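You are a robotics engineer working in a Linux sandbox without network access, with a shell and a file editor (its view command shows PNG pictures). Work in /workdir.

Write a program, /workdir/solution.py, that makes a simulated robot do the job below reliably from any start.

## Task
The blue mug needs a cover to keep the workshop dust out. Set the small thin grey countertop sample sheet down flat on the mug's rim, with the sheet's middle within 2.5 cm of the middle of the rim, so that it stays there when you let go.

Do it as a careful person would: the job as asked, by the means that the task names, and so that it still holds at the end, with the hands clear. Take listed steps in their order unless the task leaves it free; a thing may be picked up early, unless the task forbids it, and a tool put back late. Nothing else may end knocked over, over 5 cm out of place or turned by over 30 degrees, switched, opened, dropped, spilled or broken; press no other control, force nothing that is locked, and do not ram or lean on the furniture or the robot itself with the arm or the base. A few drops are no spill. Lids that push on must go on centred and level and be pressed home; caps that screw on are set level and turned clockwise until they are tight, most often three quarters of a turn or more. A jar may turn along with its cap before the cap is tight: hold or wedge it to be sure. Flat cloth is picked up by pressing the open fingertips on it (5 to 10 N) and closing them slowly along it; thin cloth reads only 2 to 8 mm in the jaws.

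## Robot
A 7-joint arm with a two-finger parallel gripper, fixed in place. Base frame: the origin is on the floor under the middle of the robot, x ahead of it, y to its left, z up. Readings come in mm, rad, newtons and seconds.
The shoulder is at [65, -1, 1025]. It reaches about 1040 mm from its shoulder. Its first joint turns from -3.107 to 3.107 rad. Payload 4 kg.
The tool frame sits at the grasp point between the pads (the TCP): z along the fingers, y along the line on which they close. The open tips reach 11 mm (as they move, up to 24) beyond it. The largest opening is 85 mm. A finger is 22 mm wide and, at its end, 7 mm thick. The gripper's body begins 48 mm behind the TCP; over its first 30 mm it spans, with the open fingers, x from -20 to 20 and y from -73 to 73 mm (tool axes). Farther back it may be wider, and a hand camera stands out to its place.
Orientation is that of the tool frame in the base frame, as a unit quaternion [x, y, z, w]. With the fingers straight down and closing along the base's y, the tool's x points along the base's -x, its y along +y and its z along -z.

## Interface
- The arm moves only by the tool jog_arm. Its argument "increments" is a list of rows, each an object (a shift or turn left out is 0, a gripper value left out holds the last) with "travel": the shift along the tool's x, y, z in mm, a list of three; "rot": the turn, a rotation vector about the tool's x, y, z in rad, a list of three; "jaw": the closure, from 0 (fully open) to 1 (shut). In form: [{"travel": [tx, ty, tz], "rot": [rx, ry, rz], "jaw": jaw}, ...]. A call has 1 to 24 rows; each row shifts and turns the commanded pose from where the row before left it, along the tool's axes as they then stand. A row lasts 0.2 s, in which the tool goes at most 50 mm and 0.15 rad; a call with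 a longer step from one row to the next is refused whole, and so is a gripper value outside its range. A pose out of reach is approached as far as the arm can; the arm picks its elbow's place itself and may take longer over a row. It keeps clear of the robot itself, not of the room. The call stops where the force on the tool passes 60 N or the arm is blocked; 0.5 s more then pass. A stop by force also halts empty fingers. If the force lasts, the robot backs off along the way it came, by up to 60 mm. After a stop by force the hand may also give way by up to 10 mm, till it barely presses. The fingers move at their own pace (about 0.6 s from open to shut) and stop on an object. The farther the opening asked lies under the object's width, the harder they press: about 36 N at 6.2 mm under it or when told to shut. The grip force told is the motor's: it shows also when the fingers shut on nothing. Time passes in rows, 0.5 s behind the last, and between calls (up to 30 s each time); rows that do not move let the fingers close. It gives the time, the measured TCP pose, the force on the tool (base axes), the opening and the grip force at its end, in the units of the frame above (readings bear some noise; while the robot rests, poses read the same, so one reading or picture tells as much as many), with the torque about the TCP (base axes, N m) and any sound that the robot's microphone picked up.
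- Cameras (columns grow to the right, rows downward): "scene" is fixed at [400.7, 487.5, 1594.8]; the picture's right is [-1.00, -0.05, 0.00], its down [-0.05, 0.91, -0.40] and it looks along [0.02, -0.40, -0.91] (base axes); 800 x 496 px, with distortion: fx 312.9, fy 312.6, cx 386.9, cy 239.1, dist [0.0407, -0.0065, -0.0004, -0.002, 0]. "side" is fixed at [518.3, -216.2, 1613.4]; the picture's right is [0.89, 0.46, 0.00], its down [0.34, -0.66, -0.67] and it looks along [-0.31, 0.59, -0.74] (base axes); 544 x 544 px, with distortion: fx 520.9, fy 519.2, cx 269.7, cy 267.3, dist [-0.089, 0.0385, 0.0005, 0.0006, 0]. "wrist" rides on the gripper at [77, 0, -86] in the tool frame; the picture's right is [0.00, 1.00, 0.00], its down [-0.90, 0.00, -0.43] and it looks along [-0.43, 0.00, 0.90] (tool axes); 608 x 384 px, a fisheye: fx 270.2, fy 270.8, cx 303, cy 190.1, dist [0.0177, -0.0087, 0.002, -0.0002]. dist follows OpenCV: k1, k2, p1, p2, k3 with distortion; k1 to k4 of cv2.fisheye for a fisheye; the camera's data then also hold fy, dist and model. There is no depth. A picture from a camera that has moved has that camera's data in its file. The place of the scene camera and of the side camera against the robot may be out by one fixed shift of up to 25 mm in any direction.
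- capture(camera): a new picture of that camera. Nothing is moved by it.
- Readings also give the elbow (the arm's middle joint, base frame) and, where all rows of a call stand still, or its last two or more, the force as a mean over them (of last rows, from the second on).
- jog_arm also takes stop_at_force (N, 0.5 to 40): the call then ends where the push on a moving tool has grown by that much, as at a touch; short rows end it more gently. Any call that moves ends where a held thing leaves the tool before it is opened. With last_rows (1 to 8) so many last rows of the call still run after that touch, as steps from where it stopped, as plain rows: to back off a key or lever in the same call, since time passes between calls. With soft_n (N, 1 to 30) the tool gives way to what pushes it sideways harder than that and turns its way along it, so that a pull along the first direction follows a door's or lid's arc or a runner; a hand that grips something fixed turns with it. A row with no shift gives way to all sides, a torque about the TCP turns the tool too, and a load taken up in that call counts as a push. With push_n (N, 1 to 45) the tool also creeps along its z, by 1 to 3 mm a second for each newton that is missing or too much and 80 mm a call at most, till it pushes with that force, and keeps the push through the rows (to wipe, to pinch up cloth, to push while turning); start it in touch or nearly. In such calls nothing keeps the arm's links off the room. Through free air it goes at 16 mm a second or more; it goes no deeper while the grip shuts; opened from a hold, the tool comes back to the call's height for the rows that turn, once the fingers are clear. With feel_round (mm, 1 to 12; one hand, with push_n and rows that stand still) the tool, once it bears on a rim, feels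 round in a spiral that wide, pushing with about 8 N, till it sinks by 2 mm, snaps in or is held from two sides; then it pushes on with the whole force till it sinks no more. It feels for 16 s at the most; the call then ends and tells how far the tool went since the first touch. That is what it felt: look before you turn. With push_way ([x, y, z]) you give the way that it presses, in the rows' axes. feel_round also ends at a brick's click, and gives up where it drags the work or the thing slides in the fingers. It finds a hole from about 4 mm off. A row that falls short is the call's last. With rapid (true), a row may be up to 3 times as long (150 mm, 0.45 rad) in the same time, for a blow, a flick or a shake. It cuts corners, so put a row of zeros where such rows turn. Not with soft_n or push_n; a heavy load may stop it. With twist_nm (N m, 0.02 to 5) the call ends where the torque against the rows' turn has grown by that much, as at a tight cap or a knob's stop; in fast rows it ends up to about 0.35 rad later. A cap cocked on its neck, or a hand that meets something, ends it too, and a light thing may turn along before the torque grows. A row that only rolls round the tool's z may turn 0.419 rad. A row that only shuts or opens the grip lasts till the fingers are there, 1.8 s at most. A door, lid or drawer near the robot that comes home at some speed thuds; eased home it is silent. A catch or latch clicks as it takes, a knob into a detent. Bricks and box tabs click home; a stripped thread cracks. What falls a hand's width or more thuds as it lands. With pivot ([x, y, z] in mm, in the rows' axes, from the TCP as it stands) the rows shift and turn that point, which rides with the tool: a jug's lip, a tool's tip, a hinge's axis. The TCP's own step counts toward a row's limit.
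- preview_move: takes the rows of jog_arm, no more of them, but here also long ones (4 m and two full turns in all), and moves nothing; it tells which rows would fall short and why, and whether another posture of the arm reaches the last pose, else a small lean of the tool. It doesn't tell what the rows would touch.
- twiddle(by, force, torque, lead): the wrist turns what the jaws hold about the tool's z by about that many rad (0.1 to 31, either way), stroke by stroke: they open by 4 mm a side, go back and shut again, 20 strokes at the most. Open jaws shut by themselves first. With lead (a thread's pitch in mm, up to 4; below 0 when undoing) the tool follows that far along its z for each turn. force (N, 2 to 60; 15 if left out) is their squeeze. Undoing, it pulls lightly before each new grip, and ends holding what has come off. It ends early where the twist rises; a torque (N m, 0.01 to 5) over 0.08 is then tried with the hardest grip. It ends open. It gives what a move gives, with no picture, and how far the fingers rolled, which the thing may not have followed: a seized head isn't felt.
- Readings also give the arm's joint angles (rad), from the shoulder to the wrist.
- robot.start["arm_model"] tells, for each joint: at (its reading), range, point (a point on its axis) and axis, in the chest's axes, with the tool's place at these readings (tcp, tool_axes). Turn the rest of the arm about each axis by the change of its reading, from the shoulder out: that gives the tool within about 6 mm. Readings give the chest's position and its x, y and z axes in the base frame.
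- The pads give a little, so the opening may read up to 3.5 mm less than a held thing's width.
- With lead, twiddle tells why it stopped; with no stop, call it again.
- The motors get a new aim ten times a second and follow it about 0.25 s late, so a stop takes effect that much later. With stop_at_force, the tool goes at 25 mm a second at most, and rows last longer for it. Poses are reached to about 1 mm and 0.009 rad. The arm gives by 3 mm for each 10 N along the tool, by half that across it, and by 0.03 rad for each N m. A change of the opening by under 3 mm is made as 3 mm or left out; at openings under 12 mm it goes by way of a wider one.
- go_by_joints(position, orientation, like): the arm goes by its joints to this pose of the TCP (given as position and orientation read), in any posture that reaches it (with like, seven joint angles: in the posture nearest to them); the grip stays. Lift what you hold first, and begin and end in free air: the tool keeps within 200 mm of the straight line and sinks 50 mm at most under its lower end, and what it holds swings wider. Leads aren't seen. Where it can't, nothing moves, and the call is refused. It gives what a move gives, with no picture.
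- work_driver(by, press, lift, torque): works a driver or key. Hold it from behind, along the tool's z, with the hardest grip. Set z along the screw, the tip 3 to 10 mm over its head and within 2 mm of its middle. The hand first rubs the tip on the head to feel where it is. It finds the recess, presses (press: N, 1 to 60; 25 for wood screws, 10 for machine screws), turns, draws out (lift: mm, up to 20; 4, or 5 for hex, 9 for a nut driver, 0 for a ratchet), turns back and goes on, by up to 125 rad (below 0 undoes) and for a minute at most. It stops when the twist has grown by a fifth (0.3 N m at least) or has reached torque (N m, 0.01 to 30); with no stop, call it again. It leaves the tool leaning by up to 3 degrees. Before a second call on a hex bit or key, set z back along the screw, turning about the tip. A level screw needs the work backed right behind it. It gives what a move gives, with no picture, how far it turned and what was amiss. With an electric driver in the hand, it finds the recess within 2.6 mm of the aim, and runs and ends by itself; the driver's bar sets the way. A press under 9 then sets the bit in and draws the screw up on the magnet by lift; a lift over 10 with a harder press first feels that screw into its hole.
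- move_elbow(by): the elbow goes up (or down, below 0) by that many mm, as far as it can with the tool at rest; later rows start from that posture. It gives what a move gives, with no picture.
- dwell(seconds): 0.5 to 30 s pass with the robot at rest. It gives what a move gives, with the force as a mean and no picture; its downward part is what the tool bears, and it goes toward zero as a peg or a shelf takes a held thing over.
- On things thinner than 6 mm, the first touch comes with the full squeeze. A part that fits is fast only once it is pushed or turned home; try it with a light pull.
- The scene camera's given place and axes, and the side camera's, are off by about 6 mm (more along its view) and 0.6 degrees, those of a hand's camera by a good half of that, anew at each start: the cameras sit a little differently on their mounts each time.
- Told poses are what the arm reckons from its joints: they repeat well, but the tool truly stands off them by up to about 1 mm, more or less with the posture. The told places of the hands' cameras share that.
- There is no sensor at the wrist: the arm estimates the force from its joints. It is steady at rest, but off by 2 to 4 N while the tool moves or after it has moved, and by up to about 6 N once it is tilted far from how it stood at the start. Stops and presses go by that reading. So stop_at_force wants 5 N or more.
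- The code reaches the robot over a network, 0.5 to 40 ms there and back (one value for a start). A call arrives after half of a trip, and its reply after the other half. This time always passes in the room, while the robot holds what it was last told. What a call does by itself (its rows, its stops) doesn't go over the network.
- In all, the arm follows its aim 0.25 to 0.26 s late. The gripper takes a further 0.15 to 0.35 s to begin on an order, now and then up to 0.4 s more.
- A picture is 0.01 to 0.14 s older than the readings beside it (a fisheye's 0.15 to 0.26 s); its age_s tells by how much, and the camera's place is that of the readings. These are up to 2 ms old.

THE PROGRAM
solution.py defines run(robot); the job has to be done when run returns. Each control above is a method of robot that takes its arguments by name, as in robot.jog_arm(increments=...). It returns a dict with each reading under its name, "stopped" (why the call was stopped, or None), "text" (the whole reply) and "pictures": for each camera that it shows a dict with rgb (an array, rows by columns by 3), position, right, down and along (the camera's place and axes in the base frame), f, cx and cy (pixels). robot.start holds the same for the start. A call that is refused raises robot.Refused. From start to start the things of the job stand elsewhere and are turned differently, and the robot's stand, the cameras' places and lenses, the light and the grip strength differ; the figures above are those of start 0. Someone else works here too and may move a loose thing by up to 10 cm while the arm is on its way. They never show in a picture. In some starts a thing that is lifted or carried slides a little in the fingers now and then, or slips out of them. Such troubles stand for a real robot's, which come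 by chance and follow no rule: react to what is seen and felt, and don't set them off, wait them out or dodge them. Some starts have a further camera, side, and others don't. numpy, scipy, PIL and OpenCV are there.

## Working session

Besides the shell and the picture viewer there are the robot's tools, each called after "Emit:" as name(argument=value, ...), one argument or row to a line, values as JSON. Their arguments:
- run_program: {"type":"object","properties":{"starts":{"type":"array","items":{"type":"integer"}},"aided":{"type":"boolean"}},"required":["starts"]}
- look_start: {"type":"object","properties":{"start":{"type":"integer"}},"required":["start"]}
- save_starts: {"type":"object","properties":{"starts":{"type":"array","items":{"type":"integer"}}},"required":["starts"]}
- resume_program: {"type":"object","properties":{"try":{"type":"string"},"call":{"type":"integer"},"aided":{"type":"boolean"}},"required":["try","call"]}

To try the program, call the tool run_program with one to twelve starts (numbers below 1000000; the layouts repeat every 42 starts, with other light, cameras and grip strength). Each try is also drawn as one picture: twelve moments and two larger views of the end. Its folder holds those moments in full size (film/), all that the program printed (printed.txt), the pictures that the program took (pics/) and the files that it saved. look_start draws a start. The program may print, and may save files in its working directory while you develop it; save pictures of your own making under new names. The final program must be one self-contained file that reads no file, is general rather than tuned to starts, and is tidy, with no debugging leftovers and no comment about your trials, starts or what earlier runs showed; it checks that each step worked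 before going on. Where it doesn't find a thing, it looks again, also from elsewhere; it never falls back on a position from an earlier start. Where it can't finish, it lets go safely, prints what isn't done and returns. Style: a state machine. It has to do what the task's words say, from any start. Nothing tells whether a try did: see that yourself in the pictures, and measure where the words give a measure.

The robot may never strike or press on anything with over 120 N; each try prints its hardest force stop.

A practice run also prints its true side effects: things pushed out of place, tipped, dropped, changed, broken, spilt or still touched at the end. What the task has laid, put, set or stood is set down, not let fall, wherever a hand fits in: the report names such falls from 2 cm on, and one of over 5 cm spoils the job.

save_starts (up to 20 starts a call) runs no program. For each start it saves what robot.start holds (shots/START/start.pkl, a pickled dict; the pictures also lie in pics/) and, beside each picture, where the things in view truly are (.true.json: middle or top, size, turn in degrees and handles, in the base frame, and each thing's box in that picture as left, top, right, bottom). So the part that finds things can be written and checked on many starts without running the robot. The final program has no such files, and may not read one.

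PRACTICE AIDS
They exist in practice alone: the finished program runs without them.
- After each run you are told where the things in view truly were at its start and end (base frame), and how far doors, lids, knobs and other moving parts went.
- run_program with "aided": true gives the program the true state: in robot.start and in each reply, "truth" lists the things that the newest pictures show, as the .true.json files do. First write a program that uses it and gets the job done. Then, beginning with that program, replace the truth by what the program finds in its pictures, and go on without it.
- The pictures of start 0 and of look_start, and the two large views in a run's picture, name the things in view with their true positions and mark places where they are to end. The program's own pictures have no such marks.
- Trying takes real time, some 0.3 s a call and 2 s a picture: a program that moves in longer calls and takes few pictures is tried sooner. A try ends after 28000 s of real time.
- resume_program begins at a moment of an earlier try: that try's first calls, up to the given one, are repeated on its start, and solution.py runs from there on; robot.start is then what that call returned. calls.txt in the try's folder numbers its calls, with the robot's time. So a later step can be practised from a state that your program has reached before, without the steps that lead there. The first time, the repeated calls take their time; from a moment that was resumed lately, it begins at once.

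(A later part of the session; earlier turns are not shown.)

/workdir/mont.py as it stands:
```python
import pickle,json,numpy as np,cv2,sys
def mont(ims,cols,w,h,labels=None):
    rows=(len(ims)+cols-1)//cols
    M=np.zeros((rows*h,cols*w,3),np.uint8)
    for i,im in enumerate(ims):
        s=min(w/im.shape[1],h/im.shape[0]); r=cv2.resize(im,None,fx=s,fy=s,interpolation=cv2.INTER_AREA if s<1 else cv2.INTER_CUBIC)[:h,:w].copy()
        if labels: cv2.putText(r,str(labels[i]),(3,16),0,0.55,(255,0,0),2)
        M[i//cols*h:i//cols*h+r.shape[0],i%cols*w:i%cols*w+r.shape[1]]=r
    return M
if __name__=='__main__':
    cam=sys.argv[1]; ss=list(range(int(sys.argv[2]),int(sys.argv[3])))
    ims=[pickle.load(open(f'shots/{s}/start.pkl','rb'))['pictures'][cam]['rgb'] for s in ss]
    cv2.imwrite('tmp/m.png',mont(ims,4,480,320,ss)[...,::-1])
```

View /workdir/tmp/m1.png

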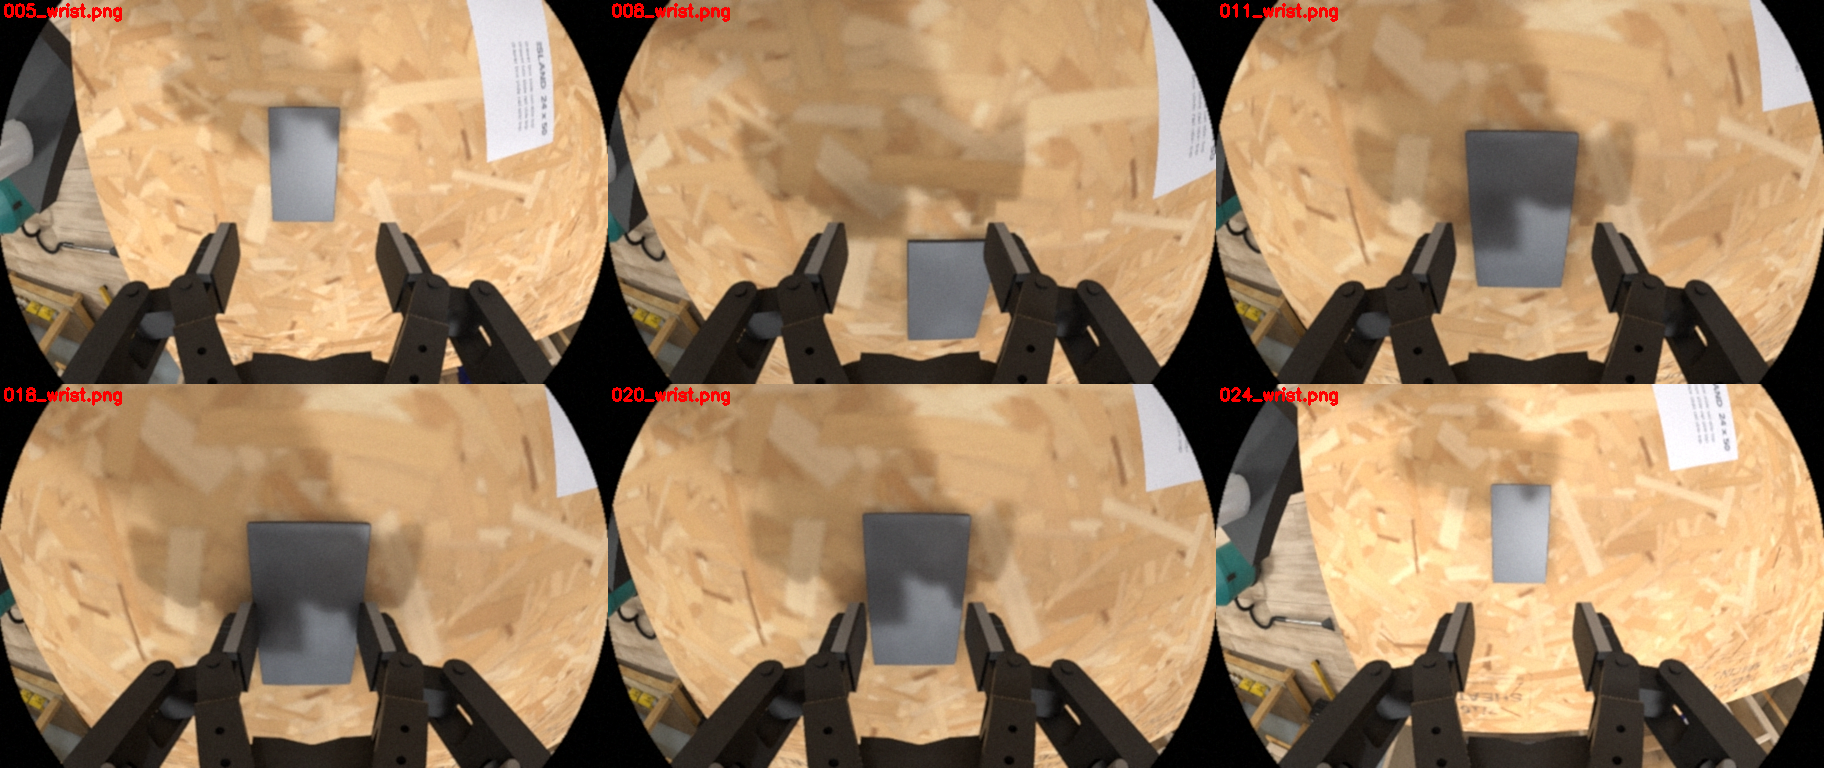

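View /workdir/tmp/m.png

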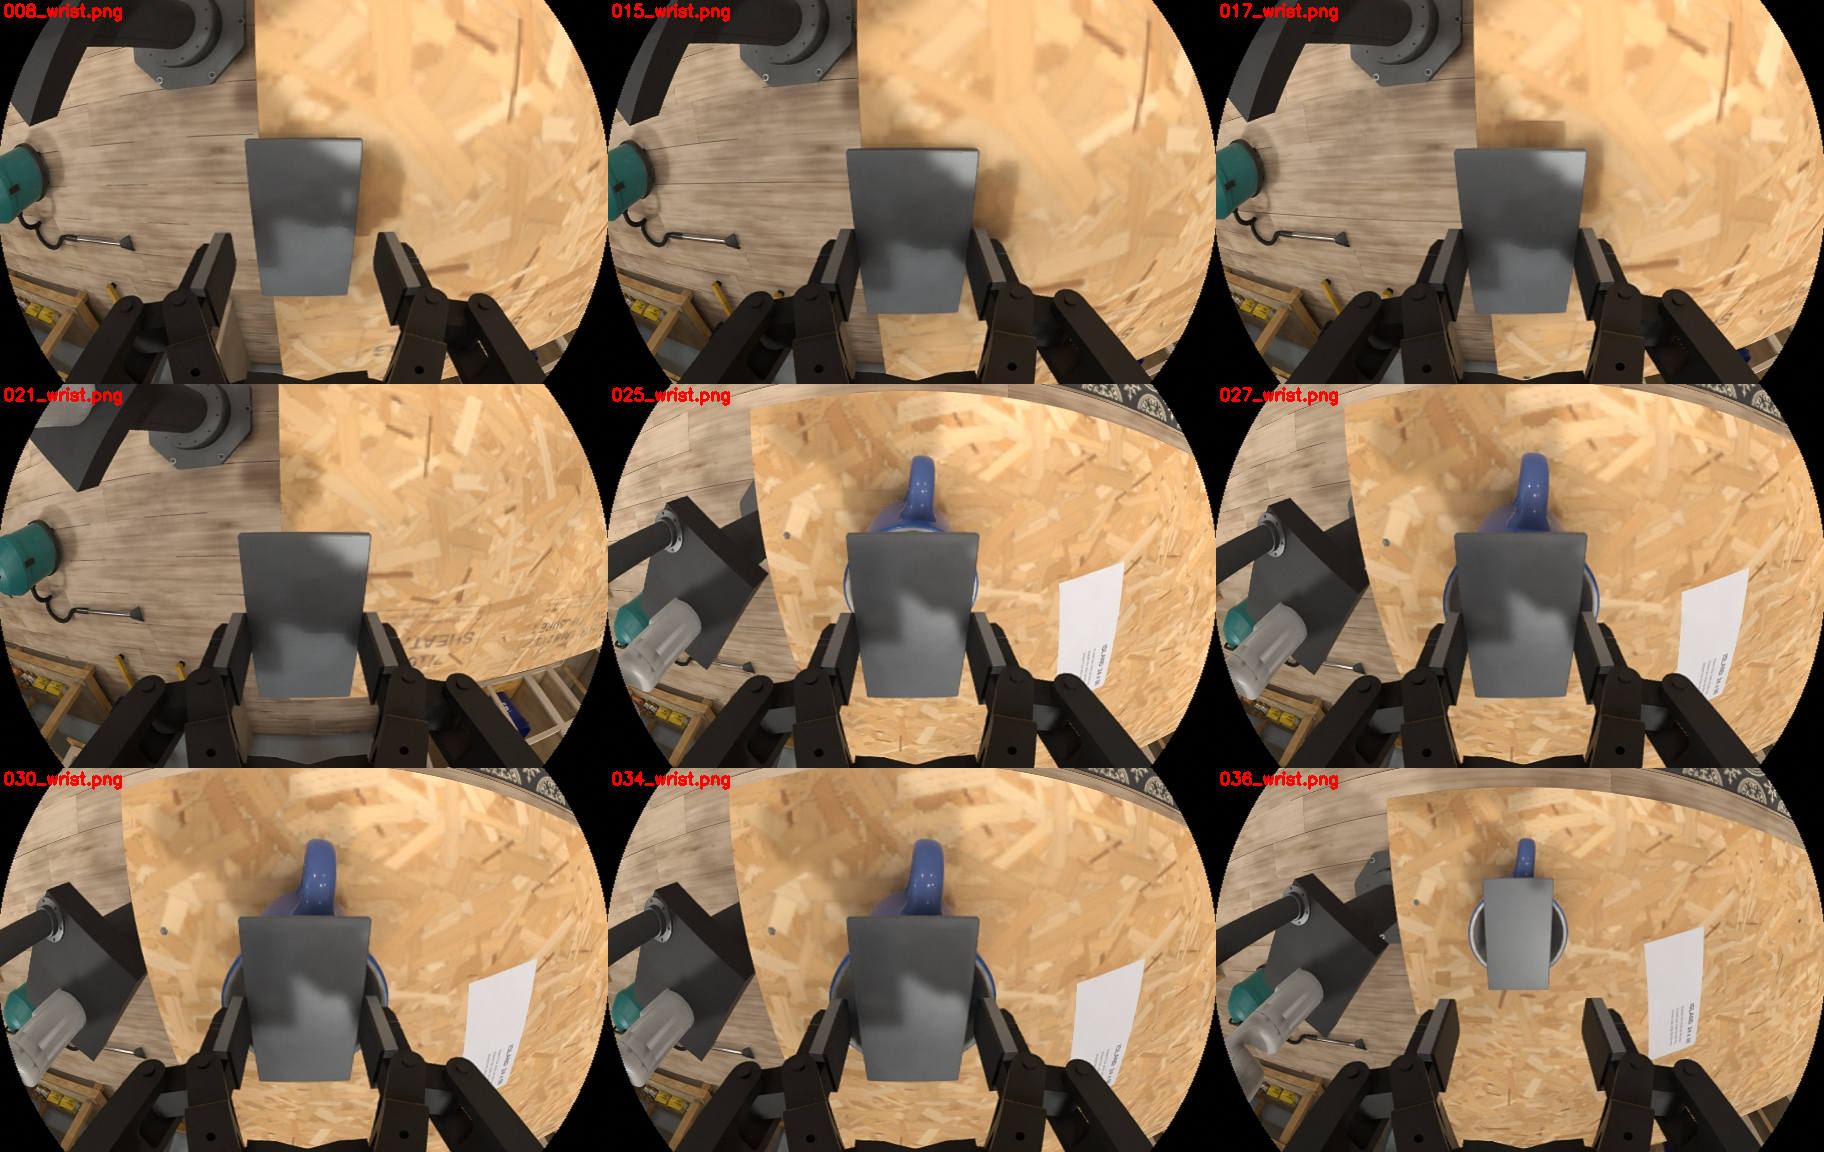

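```bash
cd /workdir && python3 mont.py side 1 17; cp tmp/m.png tmp/m1.png; python3 mont.py wrist 1 17
```

```text
(no output)
```

View /workdir/tmp/m1.png

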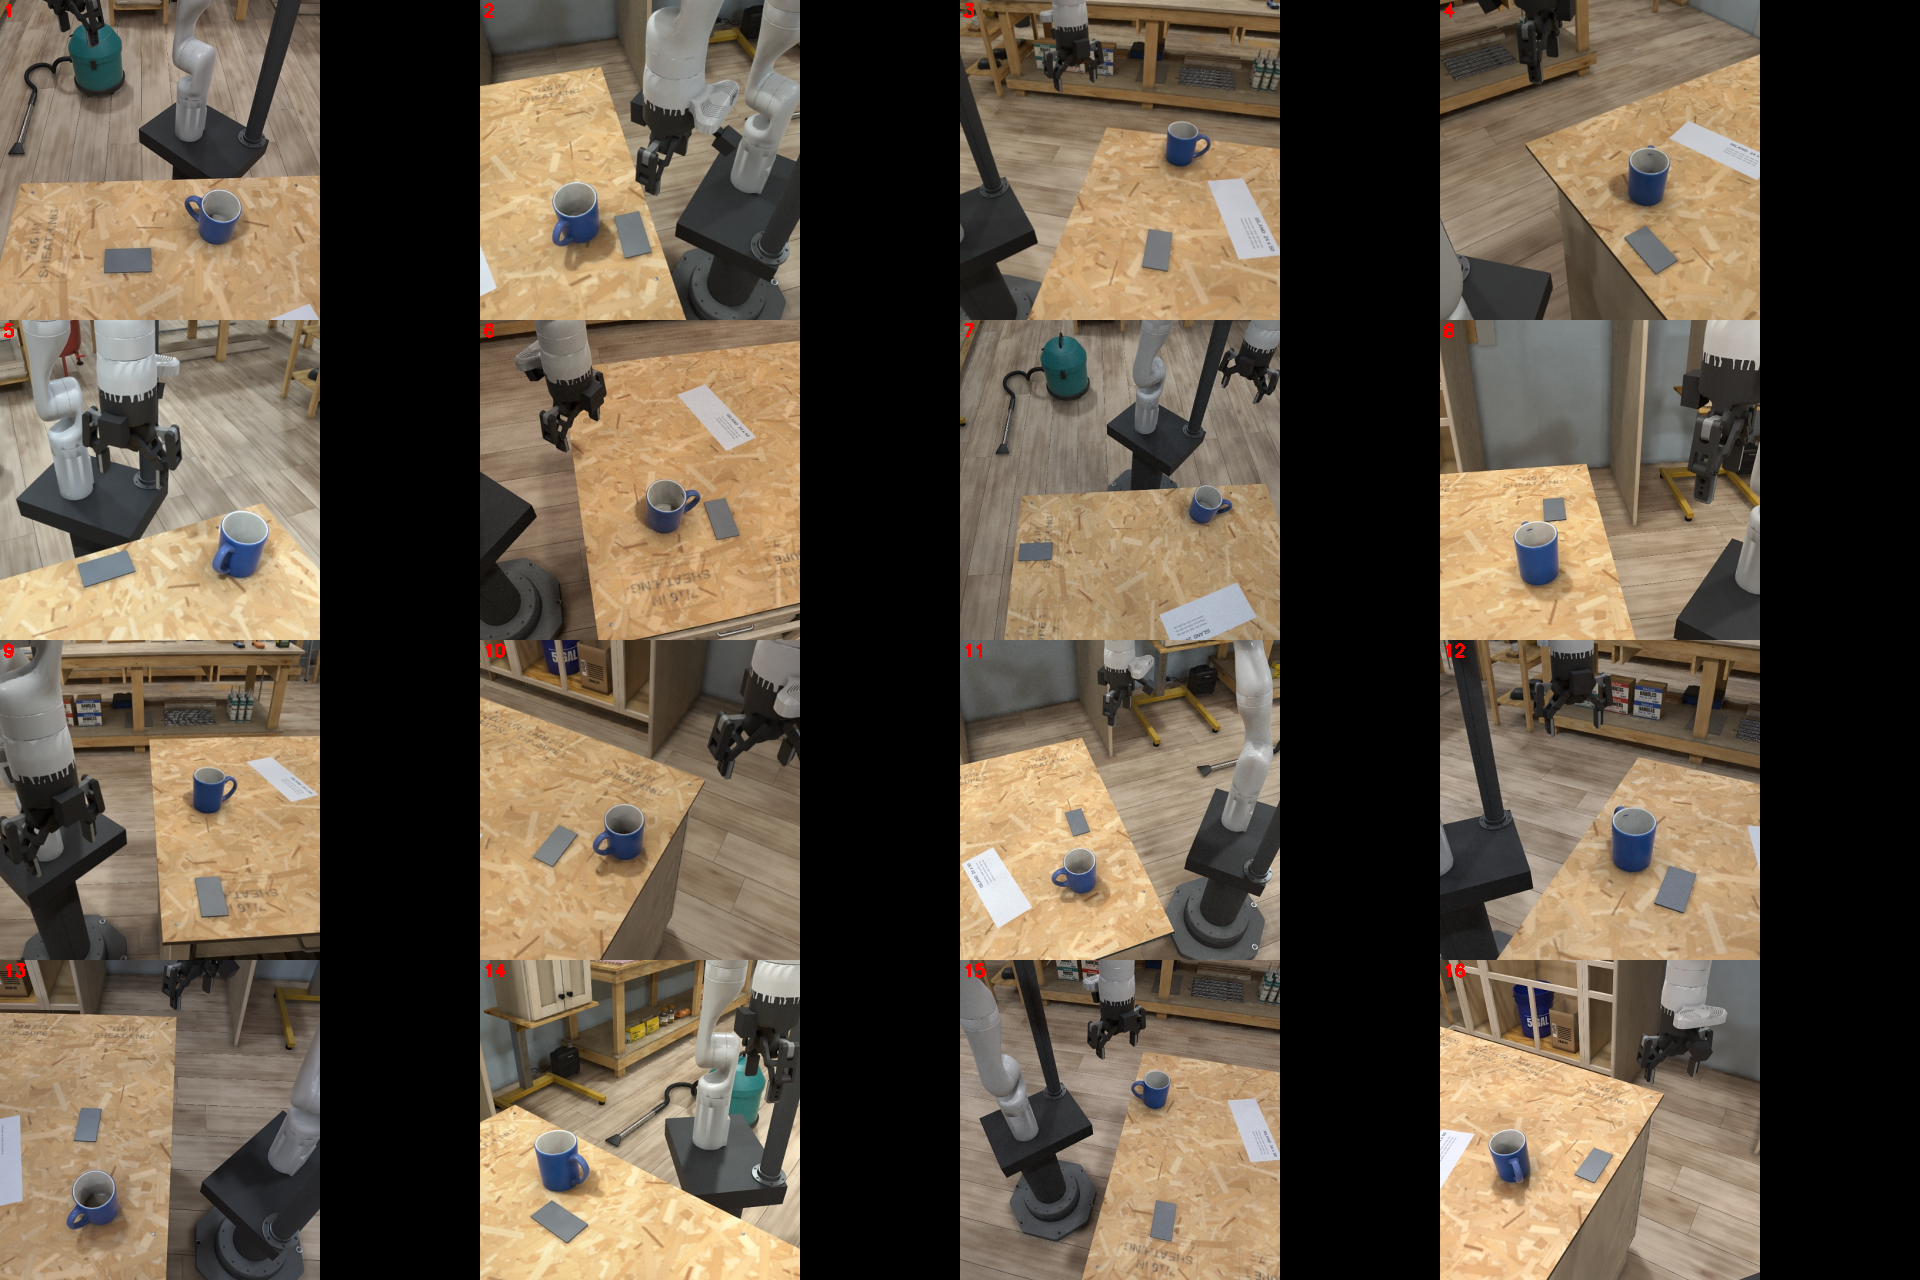

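View /workdir/tmp/m.png

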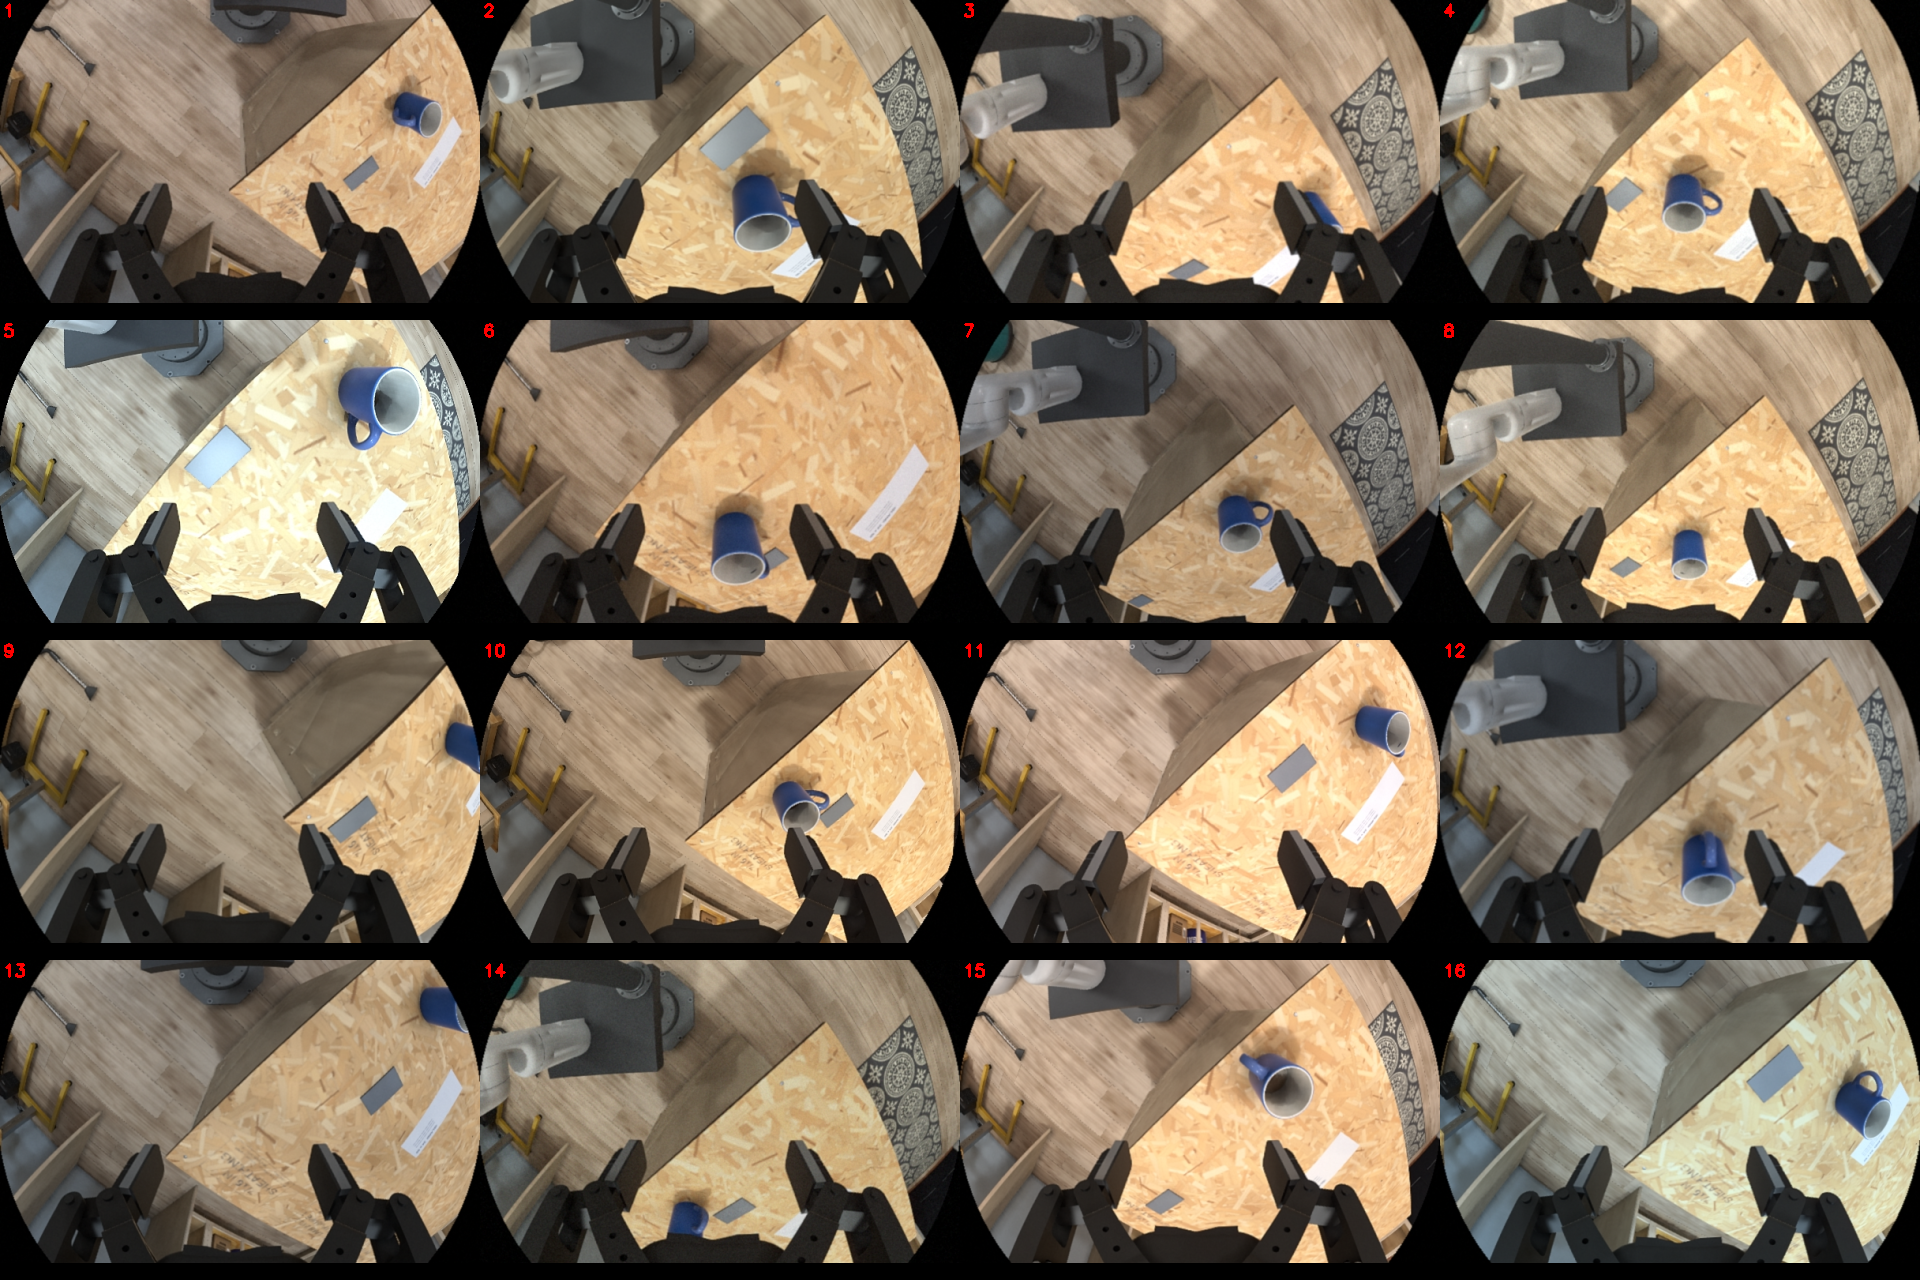

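```bash
cd /workdir && cat > base.py <<'E'
import numpy as np, pickle
from scipy.spatial.transform import Rotation as Rot
def down(yaw,pitch=0.0):
    return Rot.from_euler('z',yaw).as_matrix()@np.diag([-1.,1,-1])@Rot.from_euler('y',pitch).as_matrix()
def wrap(a): return (a+np.pi)%(2*np.pi)-np.pi
def rodr(k,a):
    K=np.array([[0,-k[2],k[1]],[k[2],0,-k[0]],[-k[1],k[0],0]])
    return np.eye(3)+np.sin(a)*K+(1-np.cos(a))*K@K
class Kin:
    def __init__(s,start):
        m=start['arm_model']; C=np.array(start['chest axes']).T; o=np.array(start['chest position'])
        s.at=np.array(m['at']); s.range=np.array(m['range'])
        s.pt=np.array(m['point'])@C.T+o; s.ax=np.array(m['axis'])@C.T; s.ax/=np.linalg.norm(s.ax,axis=1)[:,None]
        s.p0=C@m['tcp']+o; s.R0=C@np.array(m['tool_axes']).T
    def fk(s,q):
        R=np.eye(3); t=np.zeros(3); P=[];A=[]
        for i in range(7):
            P.append(R@s.pt[i]+t); A.append(R@s.ax[i])
            Ri=rodr(s.ax[i],q[i]-s.at[i]); t=t+R@(s.pt[i]-Ri@s.pt[i]); R=R@Ri
        return R@s.p0+t,R@s.R0,np.array(P),np.array(A)
    def ik(s,p,R):
        az=np.arctan2(p[1]-s.pt[0][1],p[0]-s.pt[0][0]); yaw=np.arctan2(-R[0,1],R[1,1])
        q=np.array([az,0.5,0,1.2,0,1.44,wrap(np.pi-az+yaw)]); free=[0,1,3,4,5,6]
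        for it in range(40):
            x,X,P,A=s.fk(q)
            e=np.r_[p-x,300*Rot.from_matrix(R@X.T).as_rotvec()]
            if np.linalg.norm(e)<0.3: q[6]=wrap(q[6]); return q
            J=np.r_[np.cross(A,x-P).T,300*A.T][:,free]
            d=np.linalg.solve(J.T@J+25*np.eye(6),J.T@e)
            q[free]+=d*min(1,0.4/np.abs(d).max()); q[3]=max(q[3],0.05)
        return None
class Arm:
    def __init__(s,robot):
        s.r=robot; s.last=robot.start; s.log=[]; s.kin=Kin(robot.start); s.sync()
    def sync(s): s.cp,s.cR=s.p,s.R
    @property
    def p(s): return np.array(s.last['position'],float)
    @property
    def R(s): return Rot.from_quat(s.last['orientation']).as_matrix()
    def show(s,tag):
        l=s.last; print(tag,'t',l['time_s'],'p',l['position'],'rv',np.round(Rot.from_matrix(s.cR.T@s.R).as_rotvec(),3),'F',l['contact_force'],'w',l['width'],'gf',l['gripper_force'],'stop',(l['stopped'] or '')[:40],'j',l['joint angles'])
    def move(s,p,R=None,step=40,jaw=None,tag='move',turn=0.13,**k):
        p0,R0=s.cp,s.cR; R=R0 if R is None else R
        rv=Rot.from_matrix(R0.T@R).as_rotvec(); d=np.array(p)-p0
        n=int(max(1,np.ceil(np.linalg.norm(d)/step),np.ceil(np.linalg.norm(rv)/turn)))
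        rows=[]
        for i in range(n):
            Ri=R0@Rot.from_rotvec(rv*i/n).as_matrix()
            row={'travel':(Ri.T@d/n).tolist(),'rot':(rv/n).tolist()}
            if jaw is not None: row['jaw']=jaw
            rows.append(row)
        s.cp,s.cR=np.array(p,float),R
        for i in range(0,len(rows),24):
            s.last=s.r.jog_arm(increments=rows[i:i+24],**k)
            if s.last['stopped']:
                s.cp=s.cp+ d/np.linalg.norm(d)*((s.p-s.cp)@d/np.linalg.norm(d)); break
        s.show(tag+' '+str(np.round(p,1)))
    def joints(s,p,R):
        q=s.kin.ik(np.array(p,float),R); print('ik',q)
        s.last=s.r.go_by_joints(position=list(map(float,p)),orientation=Rot.from_matrix(R).as_quat().tolist(),like=q.tolist())
        s.cp,s.cR=np.array(p,float),R; s.show('joints '+str(p))
    def jaw(s,w):
        s.last=s.r.jog_arm(increments=[{'jaw':float(1-w/85)}]); s.show('jaw %.1f'%w)
    def dwell(s,t=0.5): s.last=s.r.dwell(seconds=t)
    def cap(s,cam='wrist'):
        r=s.r.capture(camera=cam); s.log.append((cam,r,s.last)); return r
    def save(s): pickle.dump(s.log,open('log.pkl','wb'))
def tr(r,n): return [t for t in r['truth'] if t['name'].startswith(n)][0]
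E
cat base.py > solution.py; cat >> solution.py <<'E'
def run(robot):
    a=Arm(robot)
    s=tr(robot.start,'count'); sh=np.array(s['centre'])
    R=down(np.radians(s['yaw']))
    a.joints([sh[0],sh[1],1120],R)
    a.move([sh[0],sh[1],1000],R,jaw=0.22)
    for wopen,d,wc in [(66,4,48.5),(66,3,48.5),(66,2,48.5),(66,1,48.5),(66,0,48.5),(62,1,48.5),(62,0,48.5),(62,-1,48.5),(62,1,45),(62,0,45),(66,2,45),(62,0,40)]:
        print('=====',wopen,d,wc)
        a.jaw(wopen)
        for i in range(4):
            a.move([sh[0],sh[1],918],R); a.dwell()
            s=tr(a.cap(),'count')
            if np.linalg.norm(np.array(s['centre'])-sh)<1.5: break
            sh=np.array(s['centre']); R=down(np.radians(s['yaw']))
        a.move([sh[0],sh[1],895],R,step=2,stop_at_force=5)
        z0=a.p[2]
        if d: a.move(a.cp+[0,0,d])
        a.jaw(wc); z1=a.p[2]; F=a.last['contact_force']
        a.move(a.cp+[0,0,12],step=6); s=tr(a.cap(),'count')
        print('RESULT',wopen,d,wc,'touch',z0,'closed',z1,F,'w',a.last['width'],a.last['gripper_force'],'tcp',a.p[2],s['centre'],s['foot_top_z'],s['tilt'])
        a.move([a.cp[0],a.cp[1],z1+0.5],step=3)
        a.jaw(62)
    a.move(a.p+[0,0,100])
E
```

```text
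(no output)
```

Emit:
run_program(
  starts=[1,3,13],
  aided=true,
)

```text
start 1: the program ran to its end; ended at 156 s after 134 calls; force stops 0; side effects: none; picture: runs/006_start1/film.png
truly, at the start (base frame, mm): countertop sample middle [551.0, 237.0, 891.0], turned -45.0 degrees; mug middle [377.0, 306.0, 936.0], turned -74.0 degrees
truly, at the end (base frame, mm): countertop sample middle [550.0, 238.0, 891.0], turned -45.0 degrees; mug middle [377.0, 306.0, 936.0], turned -74.0 degrees; cut list middle [502.0, 542.0, 889.0], its own corners [[378.0, 554.0, 889.0], [581.0, 446.0, 889.0], [626.0, 530.0, 889.0], [423.0, 638.0, 889.0]], 100% lying open
.9 gf 0.0 stop  j [0.377, 0.677, -0.126, 1.344, 0.087, 1.126, 1.841]
jaw 45.0 t 140.9 p [551.2, 237.0, 910.2] rv [-0.002  0.001  0.   ] F [0.1, -0.9, 0.4] w 52.1 gf 21.2 stop  j [0.377, 0.675, -0.127, 1.342, 0.087, 1.127, 1.841]
move [551.  237.  920.9] t 141.8 p [550.6, 236.8, 920.4] rv [-0.002  0.001  0.   ] F [-1.2, -2.1, -3.5] w 52.1 gf 21.7 stop  j [0.375, 0.665, -0.129, 1.328, 0.087, 1.152, 1.841]
RESULT 66 2 45 touch 906.9 closed 910.2 [0.1, -0.9, 0.4] w 52.1 21.7 tcp 920.4 [549.0, 238.0, 901.0] [899.0, 903.0] 0
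move [551.  237.  910.7] t 143.2 p [550.7, 236.5, 910.0] rv [-0.002  0.001  0.   ] F [1.9, -0.7, -1.8] w 52.1 gf 21.6 stop  j [0.374, 0.675, -0.129, 1.344, 0.089, 1.127, 1.84]
jaw 62.0 t 144.1 p [550.7, 236.5, 910.0] rv [-0.002  0.001  0.   ] F [1.9, -0.7, -1.5] w 61.9 gf 0.0 stop  j [0.374, 0.675, -0.129, 1.344, 0.089, 1.127, 1.84]
===== 62 0 40
jaw 62.0 t 144.8 p [550.7, 236.5, 910.0] rv [-0.002  0.001  0.   ] F [1.7, -0.7, -1.6] w 61.9 gf 0.1 stop  j [0.374, 0.675, -0.129, 1.344, 0.089, 1.127, 1.84]
move [551. 237. 918.] t 145.5 p [551.6, 237.6, 918.5] rv [-0.002  0.001  0.   ] F [1.2, 0.3, -1.6] w 61.9 gf 0.1 stop  j [0.375, 0.668, -0.131, 1.328, 0.089, 1.148, 1.84]
move [549. 238. 918.] t 147.3 p [548.9, 237.7, 917.8] rv [0. 0. 0.] F [1.1, -1.8, -2.8] w 61.9 gf 0.0 stop  j [0.377, 0.665, -0.133, 1.337, 0.089, 1.145, 1.836]
move [549. 238. 895.] t 150.4 p [549.6, 238.0, 907.9] rv [0. 0. 0.] F [1.5, -0.1, -0.4] w 61.9 gf 0.0 stop stopped in row 7: the force on the tool  j [0.375, 0.677, -0.133, 1.349, 0.093, 1.121, 1.834]
jaw 40.0 t 151.5 p [549.0, 238.2, 910.1] rv [0. 0. 0.] F [0.3, -3.1, 3.6] w 52.1 gf 21.3 stop  j [0.375, 0.674, -0.133, 1.347, 0.093, 1.126, 1.834]
move [549.  238.  919.9] t 152.4 p [549.3, 237.8, 920.0] rv [-0.002  0.001  0.   ] F [0.5, 0.2, -3.3] w 52.1 gf 21.7 stop  j [0.374, 0.663, -0.136, 1.332, 0.091, 1.152, 1.836]
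RESULT 62 0 40 touch 907.9 closed 910.1 [0.3, -3.1, 3.6] w 52.1 21.7 tcp 920.0 [550.0, 238.0, 901.0] [899.0, 903.0] 0
move [549.  238.  910.6] t 153.8 p [549.5, 237.8, 910.5] rv [0. 0. 0.] F [1.1, -1.4, -2.0] w 52.1 gf 22.0 stop  j [0.374, 0.674, -0.136, 1.346, 0.094, 1.127, 1.833]
jaw 62.0 t 154.9 p [549.5, 237.8, 910.5] rv [0. 0. 0.] F [1.2, -1.4, -1.6] w 61.9 gf 0.1 stop  j [0.374, 0.674, -0.136, 1.346, 0.094, 1.127, 1.833]
move [ 549.5  237.8 1010.5] t 156.1 p [549.4, 237.6, 1010.9] rv [-0.002  0.001  0.   ] F [1.9, -1.0, -1.1] w 61.9 gf 0.0 stop  j [0.368, 0.597, -0.155, 1.15, 0.089, 1.398, 1.841]

start 3: the program ran to its end; ended at 127 s after 137 calls; force stops 0; side effects: none; picture: runs/006_start3/film.png
truly, at the start (base frame, mm): countertop sample middle [470.0, 393.0, 891.0], turned -45.0 degrees; mug middle [282.0, 635.0, 936.0], turned 46.0 degrees
truly, at the end (base frame, mm): countertop sample middle [475.0, 397.0, 891.0], turned -45.0 degrees; mug middle [282.0, 635.0, 936.0], turned 46.0 degrees; cut list middle [502.0, 613.0, 889.0], its own corners [[378.0, 625.0, 889.0], [581.0, 517.0, 889.0], [626.0, 601.0, 889.0], [423.0, 708.0, 889.0]], 100% lying open; island near top drawer middle [614.0, 447.0, 738.0], slid to 0.0 (shut 0.0, open 420.0)
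truly, parts that move: island near top drawer slides from 0 (shut) to 420 (open) mm: 0 at the start, 0 to 0 on the way, 0 at the end; island near middle drawer slides from 0 (shut) to 420 (open) mm: 0 at the start, 0 to 0 on the way, 0 at the end

jaw 45.0 t 111.1 p [472.5, 393.8, 909.4] rv [ 0.002 -0.001  0.   ] F [0.1, -2.5, 1.0] w 52.0 gf 28.1 stop  j [0.71, 0.733, -0.096, 1.23, 0.07, 1.183, 1.546]
move [472.  394.  919.9] t 112.0 p [472.1, 393.7, 919.6] rv [ 0.002 -0.001  0.   ] F [-3.4, -1.3, -2.0] w 52.0 gf 28.8 stop  j [0.709, 0.723, -0.099, 1.216, 0.07, 1.208, 1.546]
RESULT 66 2 45 touch 905.9 closed 909.4 [0.1, -2.5, 1.0] w 52.0 28.8 tcp 919.6 [472.0, 395.0, 901.0] [899.0, 903.0] 0
move [472.  394.  909.9] t 113.6 p [472.5, 394.0, 914.3] rv [ 0.002 -0.001  0.   ] F [-1.4, -1.1, 0.9] w 44.0 gf 0.0 stop stopped in row 4: the held thing left th j [0.709, 0.73, -0.099, 1.222, 0.072, 1.196, 1.545]
jaw 62.0 t 114.9 p [472.5, 394.0, 914.3] rv [ 0.002 -0.001  0.   ] F [-1.0, -0.9, -0.2] w 62.0 gf 0.0 stop  j [0.709, 0.728, -0.099, 1.222, 0.072, 1.196, 1.545]
===== 62 0 40
jaw 62.0 t 115.6 p [472.5, 394.0, 914.3] rv [ 0.002 -0.001  0.   ] F [-1.0, -0.9, -0.2] w 62.0 gf 0.1 stop  j [0.709, 0.728, -0.099, 1.222, 0.072, 1.196, 1.545]
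move [472. 394. 918.] t 116.3 p [472.7, 394.6, 918.5] rv [0. 0. 0.] F [-0.8, 0.1, 0.0] w 62.0 gf 0.1 stop  j [0.709, 0.726, -0.101, 1.213, 0.072, 1.206, 1.545]
move [474. 396. 918.] t 118.1 p [474.6, 396.2, 918.2] rv [0. 0. 0.] F [-2.2, 0.8, -0.5] w 62.0 gf 0.0 stop  j [0.709, 0.731, -0.101, 1.203, 0.072, 1.211, 1.545]
move [474. 396. 895.] t 121.2 p [474.7, 396.2, 907.0] rv [ 0.002 -0.001  0.   ] F [-0.5, -1.7, 1.9] w 62.0 gf 0.3 stop stopped in row 8: the force on the tool  j [0.709, 0.744, -0.103, 1.218, 0.075, 1.185, 1.543]
jaw 40.0 t 122.3 p [475.0, 396.5, 909.4] rv [0. 0. 0.] F [-0.1, -1.7, 3.4] w 52.0 gf 40.8 stop  j [0.709, 0.742, -0.103, 1.215, 0.075, 1.189, 1.543]
move [474. 396. 919.] t 123.2 p [475.0, 396.1, 919.1] rv [ 0.002 -0.001  0.   ] F [-1.3, -1.2, -1.1] w 52.0 gf 40.7 stop  j [0.707, 0.733, -0.105, 1.201, 0.075, 1.213, 1.545]
RESULT 62 0 40 touch 907.0 closed 909.4 [-0.1, -1.7, 3.4] w 52.0 40.7 tcp 919.1 [475.0, 397.0, 901.0] [899.0, 903.0] 0
move [474.  396.  909.9] t 124.5 p [474.9, 396.1, 909.9] rv [ 0.002 -0.001  0.   ] F [-0.6, -1.3, -0.2] w 52.0 gf 40.7 stop  j [0.707, 0.742, -0.105, 1.215, 0.077, 1.192, 1.543]
jaw 62.0 t 125.8 p [474.9, 396.1, 910.1] rv [ 0.002 -0.001  0.   ] F [-0.6, -1.5, 0.0] w 62.0 gf 0.0 stop  j [0.707, 0.742, -0.105, 1.215, 0.077, 1.192, 1.543]
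move [ 474.9  396.1 1010.1] t 126.9 p [475.6, 396.2, 1010.2] rv [ 0.002 -0.001  0.   ] F [-1.7, -1.8, -0.8] w 61.6 gf 0.1 stop  j [0.703, 0.677, -0.122, 1.005, 0.077, 1.464, 1.548]

start 13: the program ran to its end; ended at 129 s after 134 calls; force stops 0; side effects: none; picture: runs/006_start13/film.png
truly, at the start (base frame, mm): countertop sample middle [409.0, 372.0, 891.0], turned -45.0 degrees; mug middle [218.0, 492.0, 936.0], turned 100.0 degrees
truly, at the end (base frame, mm): countertop sample middle [408.0, 373.0, 891.0], turned -45.0 degrees; mug middle [218.0, 492.0, 936.0], turned 100.0 degrees; cut list middle [466.0, 577.0, 889.0], its own corners [[343.0, 589.0, 889.0], [546.0, 481.0, 889.0], [590.0, 565.0, 889.0], [387.0, 673.0, 889.0]], 100% lying open
 1.491, 0.073, 1.051, 1.475]
move [407.  372.  908.3] t 114.8 p [407.7, 373.9, 908.6] rv [-0.002  0.001  0.003] F [-0.5, -2.8, 1.1] w 66.5 gf 0.1 stop  j [0.749, 0.602, -0.115, 1.485, 0.073, 1.056, 1.475]
jaw 45.0 t 115.9 p [407.1, 373.2, 909.6] rv [-0.002  0.001  0.003] F [-1.1, -3.0, 5.3] w 52.1 gf 19.0 stop  j [0.747, 0.6, -0.115, 1.487, 0.073, 1.058, 1.475]
move [407.  372.  920.3] t 116.8 p [407.1, 373.3, 920.8] rv [-0.002  0.001  0.003] F [-0.6, -1.9, -1.5] w 52.1 gf 17.1 stop  j [0.745, 0.586, -0.119, 1.471, 0.073, 1.086, 1.475]
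RESULT 66 2 45 touch 906.3 closed 909.6 [-1.1, -3.0, 5.3] w 52.1 17.1 tcp 920.8 [408.0, 373.0, 902.0] [900.0, 904.0] 0
move [407.  372.  910.1] t 118.1 p [407.4, 373.5, 910.1] rv [-0.002  0.001  0.003] F [-1.1, -1.5, 0.0] w 52.1 gf 16.2 stop  j [0.745, 0.6, -0.119, 1.485, 0.075, 1.061, 1.473]
jaw 62.0 t 119.2 p [407.4, 373.5, 910.2] rv [-0.002  0.001  0.003] F [-1.1, -1.6, 0.4] w 62.4 gf 0.0 stop  j [0.745, 0.6, -0.119, 1.485, 0.075, 1.061, 1.473]
===== 62 0 40
jaw 62.0 t 120.0 p [407.4, 373.5, 910.2] rv [-0.002  0.001  0.003] F [-0.9, -1.6, 0.5] w 62.4 gf 0.1 stop  j [0.745, 0.6, -0.119, 1.485, 0.075, 1.061, 1.473]
move [407. 372. 918.] t 120.7 p [407.5, 373.0, 918.0] rv [-0.002  0.001  0.003] F [-0.2, -0.8, -1.5] w 62.4 gf 0.1 stop  j [0.744, 0.59, -0.12, 1.475, 0.075, 1.08, 1.473]
move [407. 372. 895.] t 123.7 p [407.7, 372.9, 907.4] rv [0.    0.    0.003] F [-0.2, -2.4, 1.1] w 62.4 gf 0.0 stop stopped in row 8: the force on the tool  j [0.744, 0.604, -0.122, 1.489, 0.079, 1.054, 1.471]
jaw 40.0 t 124.8 p [407.8, 373.3, 909.8] rv [-0.001  0.003  0.003] F [-0.4, -2.2, 4.4] w 52.1 gf 28.0 stop  j [0.744, 0.602, -0.122, 1.484, 0.079, 1.061, 1.471]
move [407.  372.  919.4] t 125.7 p [407.4, 372.5, 919.2] rv [-0.001  0.003  0.003] F [0.8, -2.5, -0.9] w 52.1 gf 27.5 stop  j [0.74, 0.59, -0.126, 1.471, 0.077, 1.084, 1.471]
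RESULT 62 0 40 touch 907.4 closed 909.8 [-0.4, -2.2, 4.4] w 52.1 27.5 tcp 919.2 [408.0, 372.0, 900.0] [898.0, 902.0] 0
move [407.  372.  910.3] t 127.1 p [407.9, 373.2, 910.3] rv [0.    0.    0.003] F [0.7, -2.5, 1.4] w 52.1 gf 28.1 stop  j [0.74, 0.6, -0.126, 1.484, 0.08, 1.061, 1.47]
jaw 62.0 t 128.2 p [408.0, 373.2, 910.4] rv [0.    0.    0.003] F [0.8, -2.4, 1.8] w 61.9 gf 0.2 stop  j [0.74, 0.6, -0.126, 1.484, 0.08, 1.061, 1.47]
move [ 408.   373.2 1010.4] t 129.4 p [407.7, 373.8, 1010.8] rv [-0.002  0.001  0.003] F [0.1, -1.1, 0.2] w 61.9 gf 0.0 stop  j [0.731, 0.515, -0.147, 1.293, 0.073, 1.339, 1.477]
```

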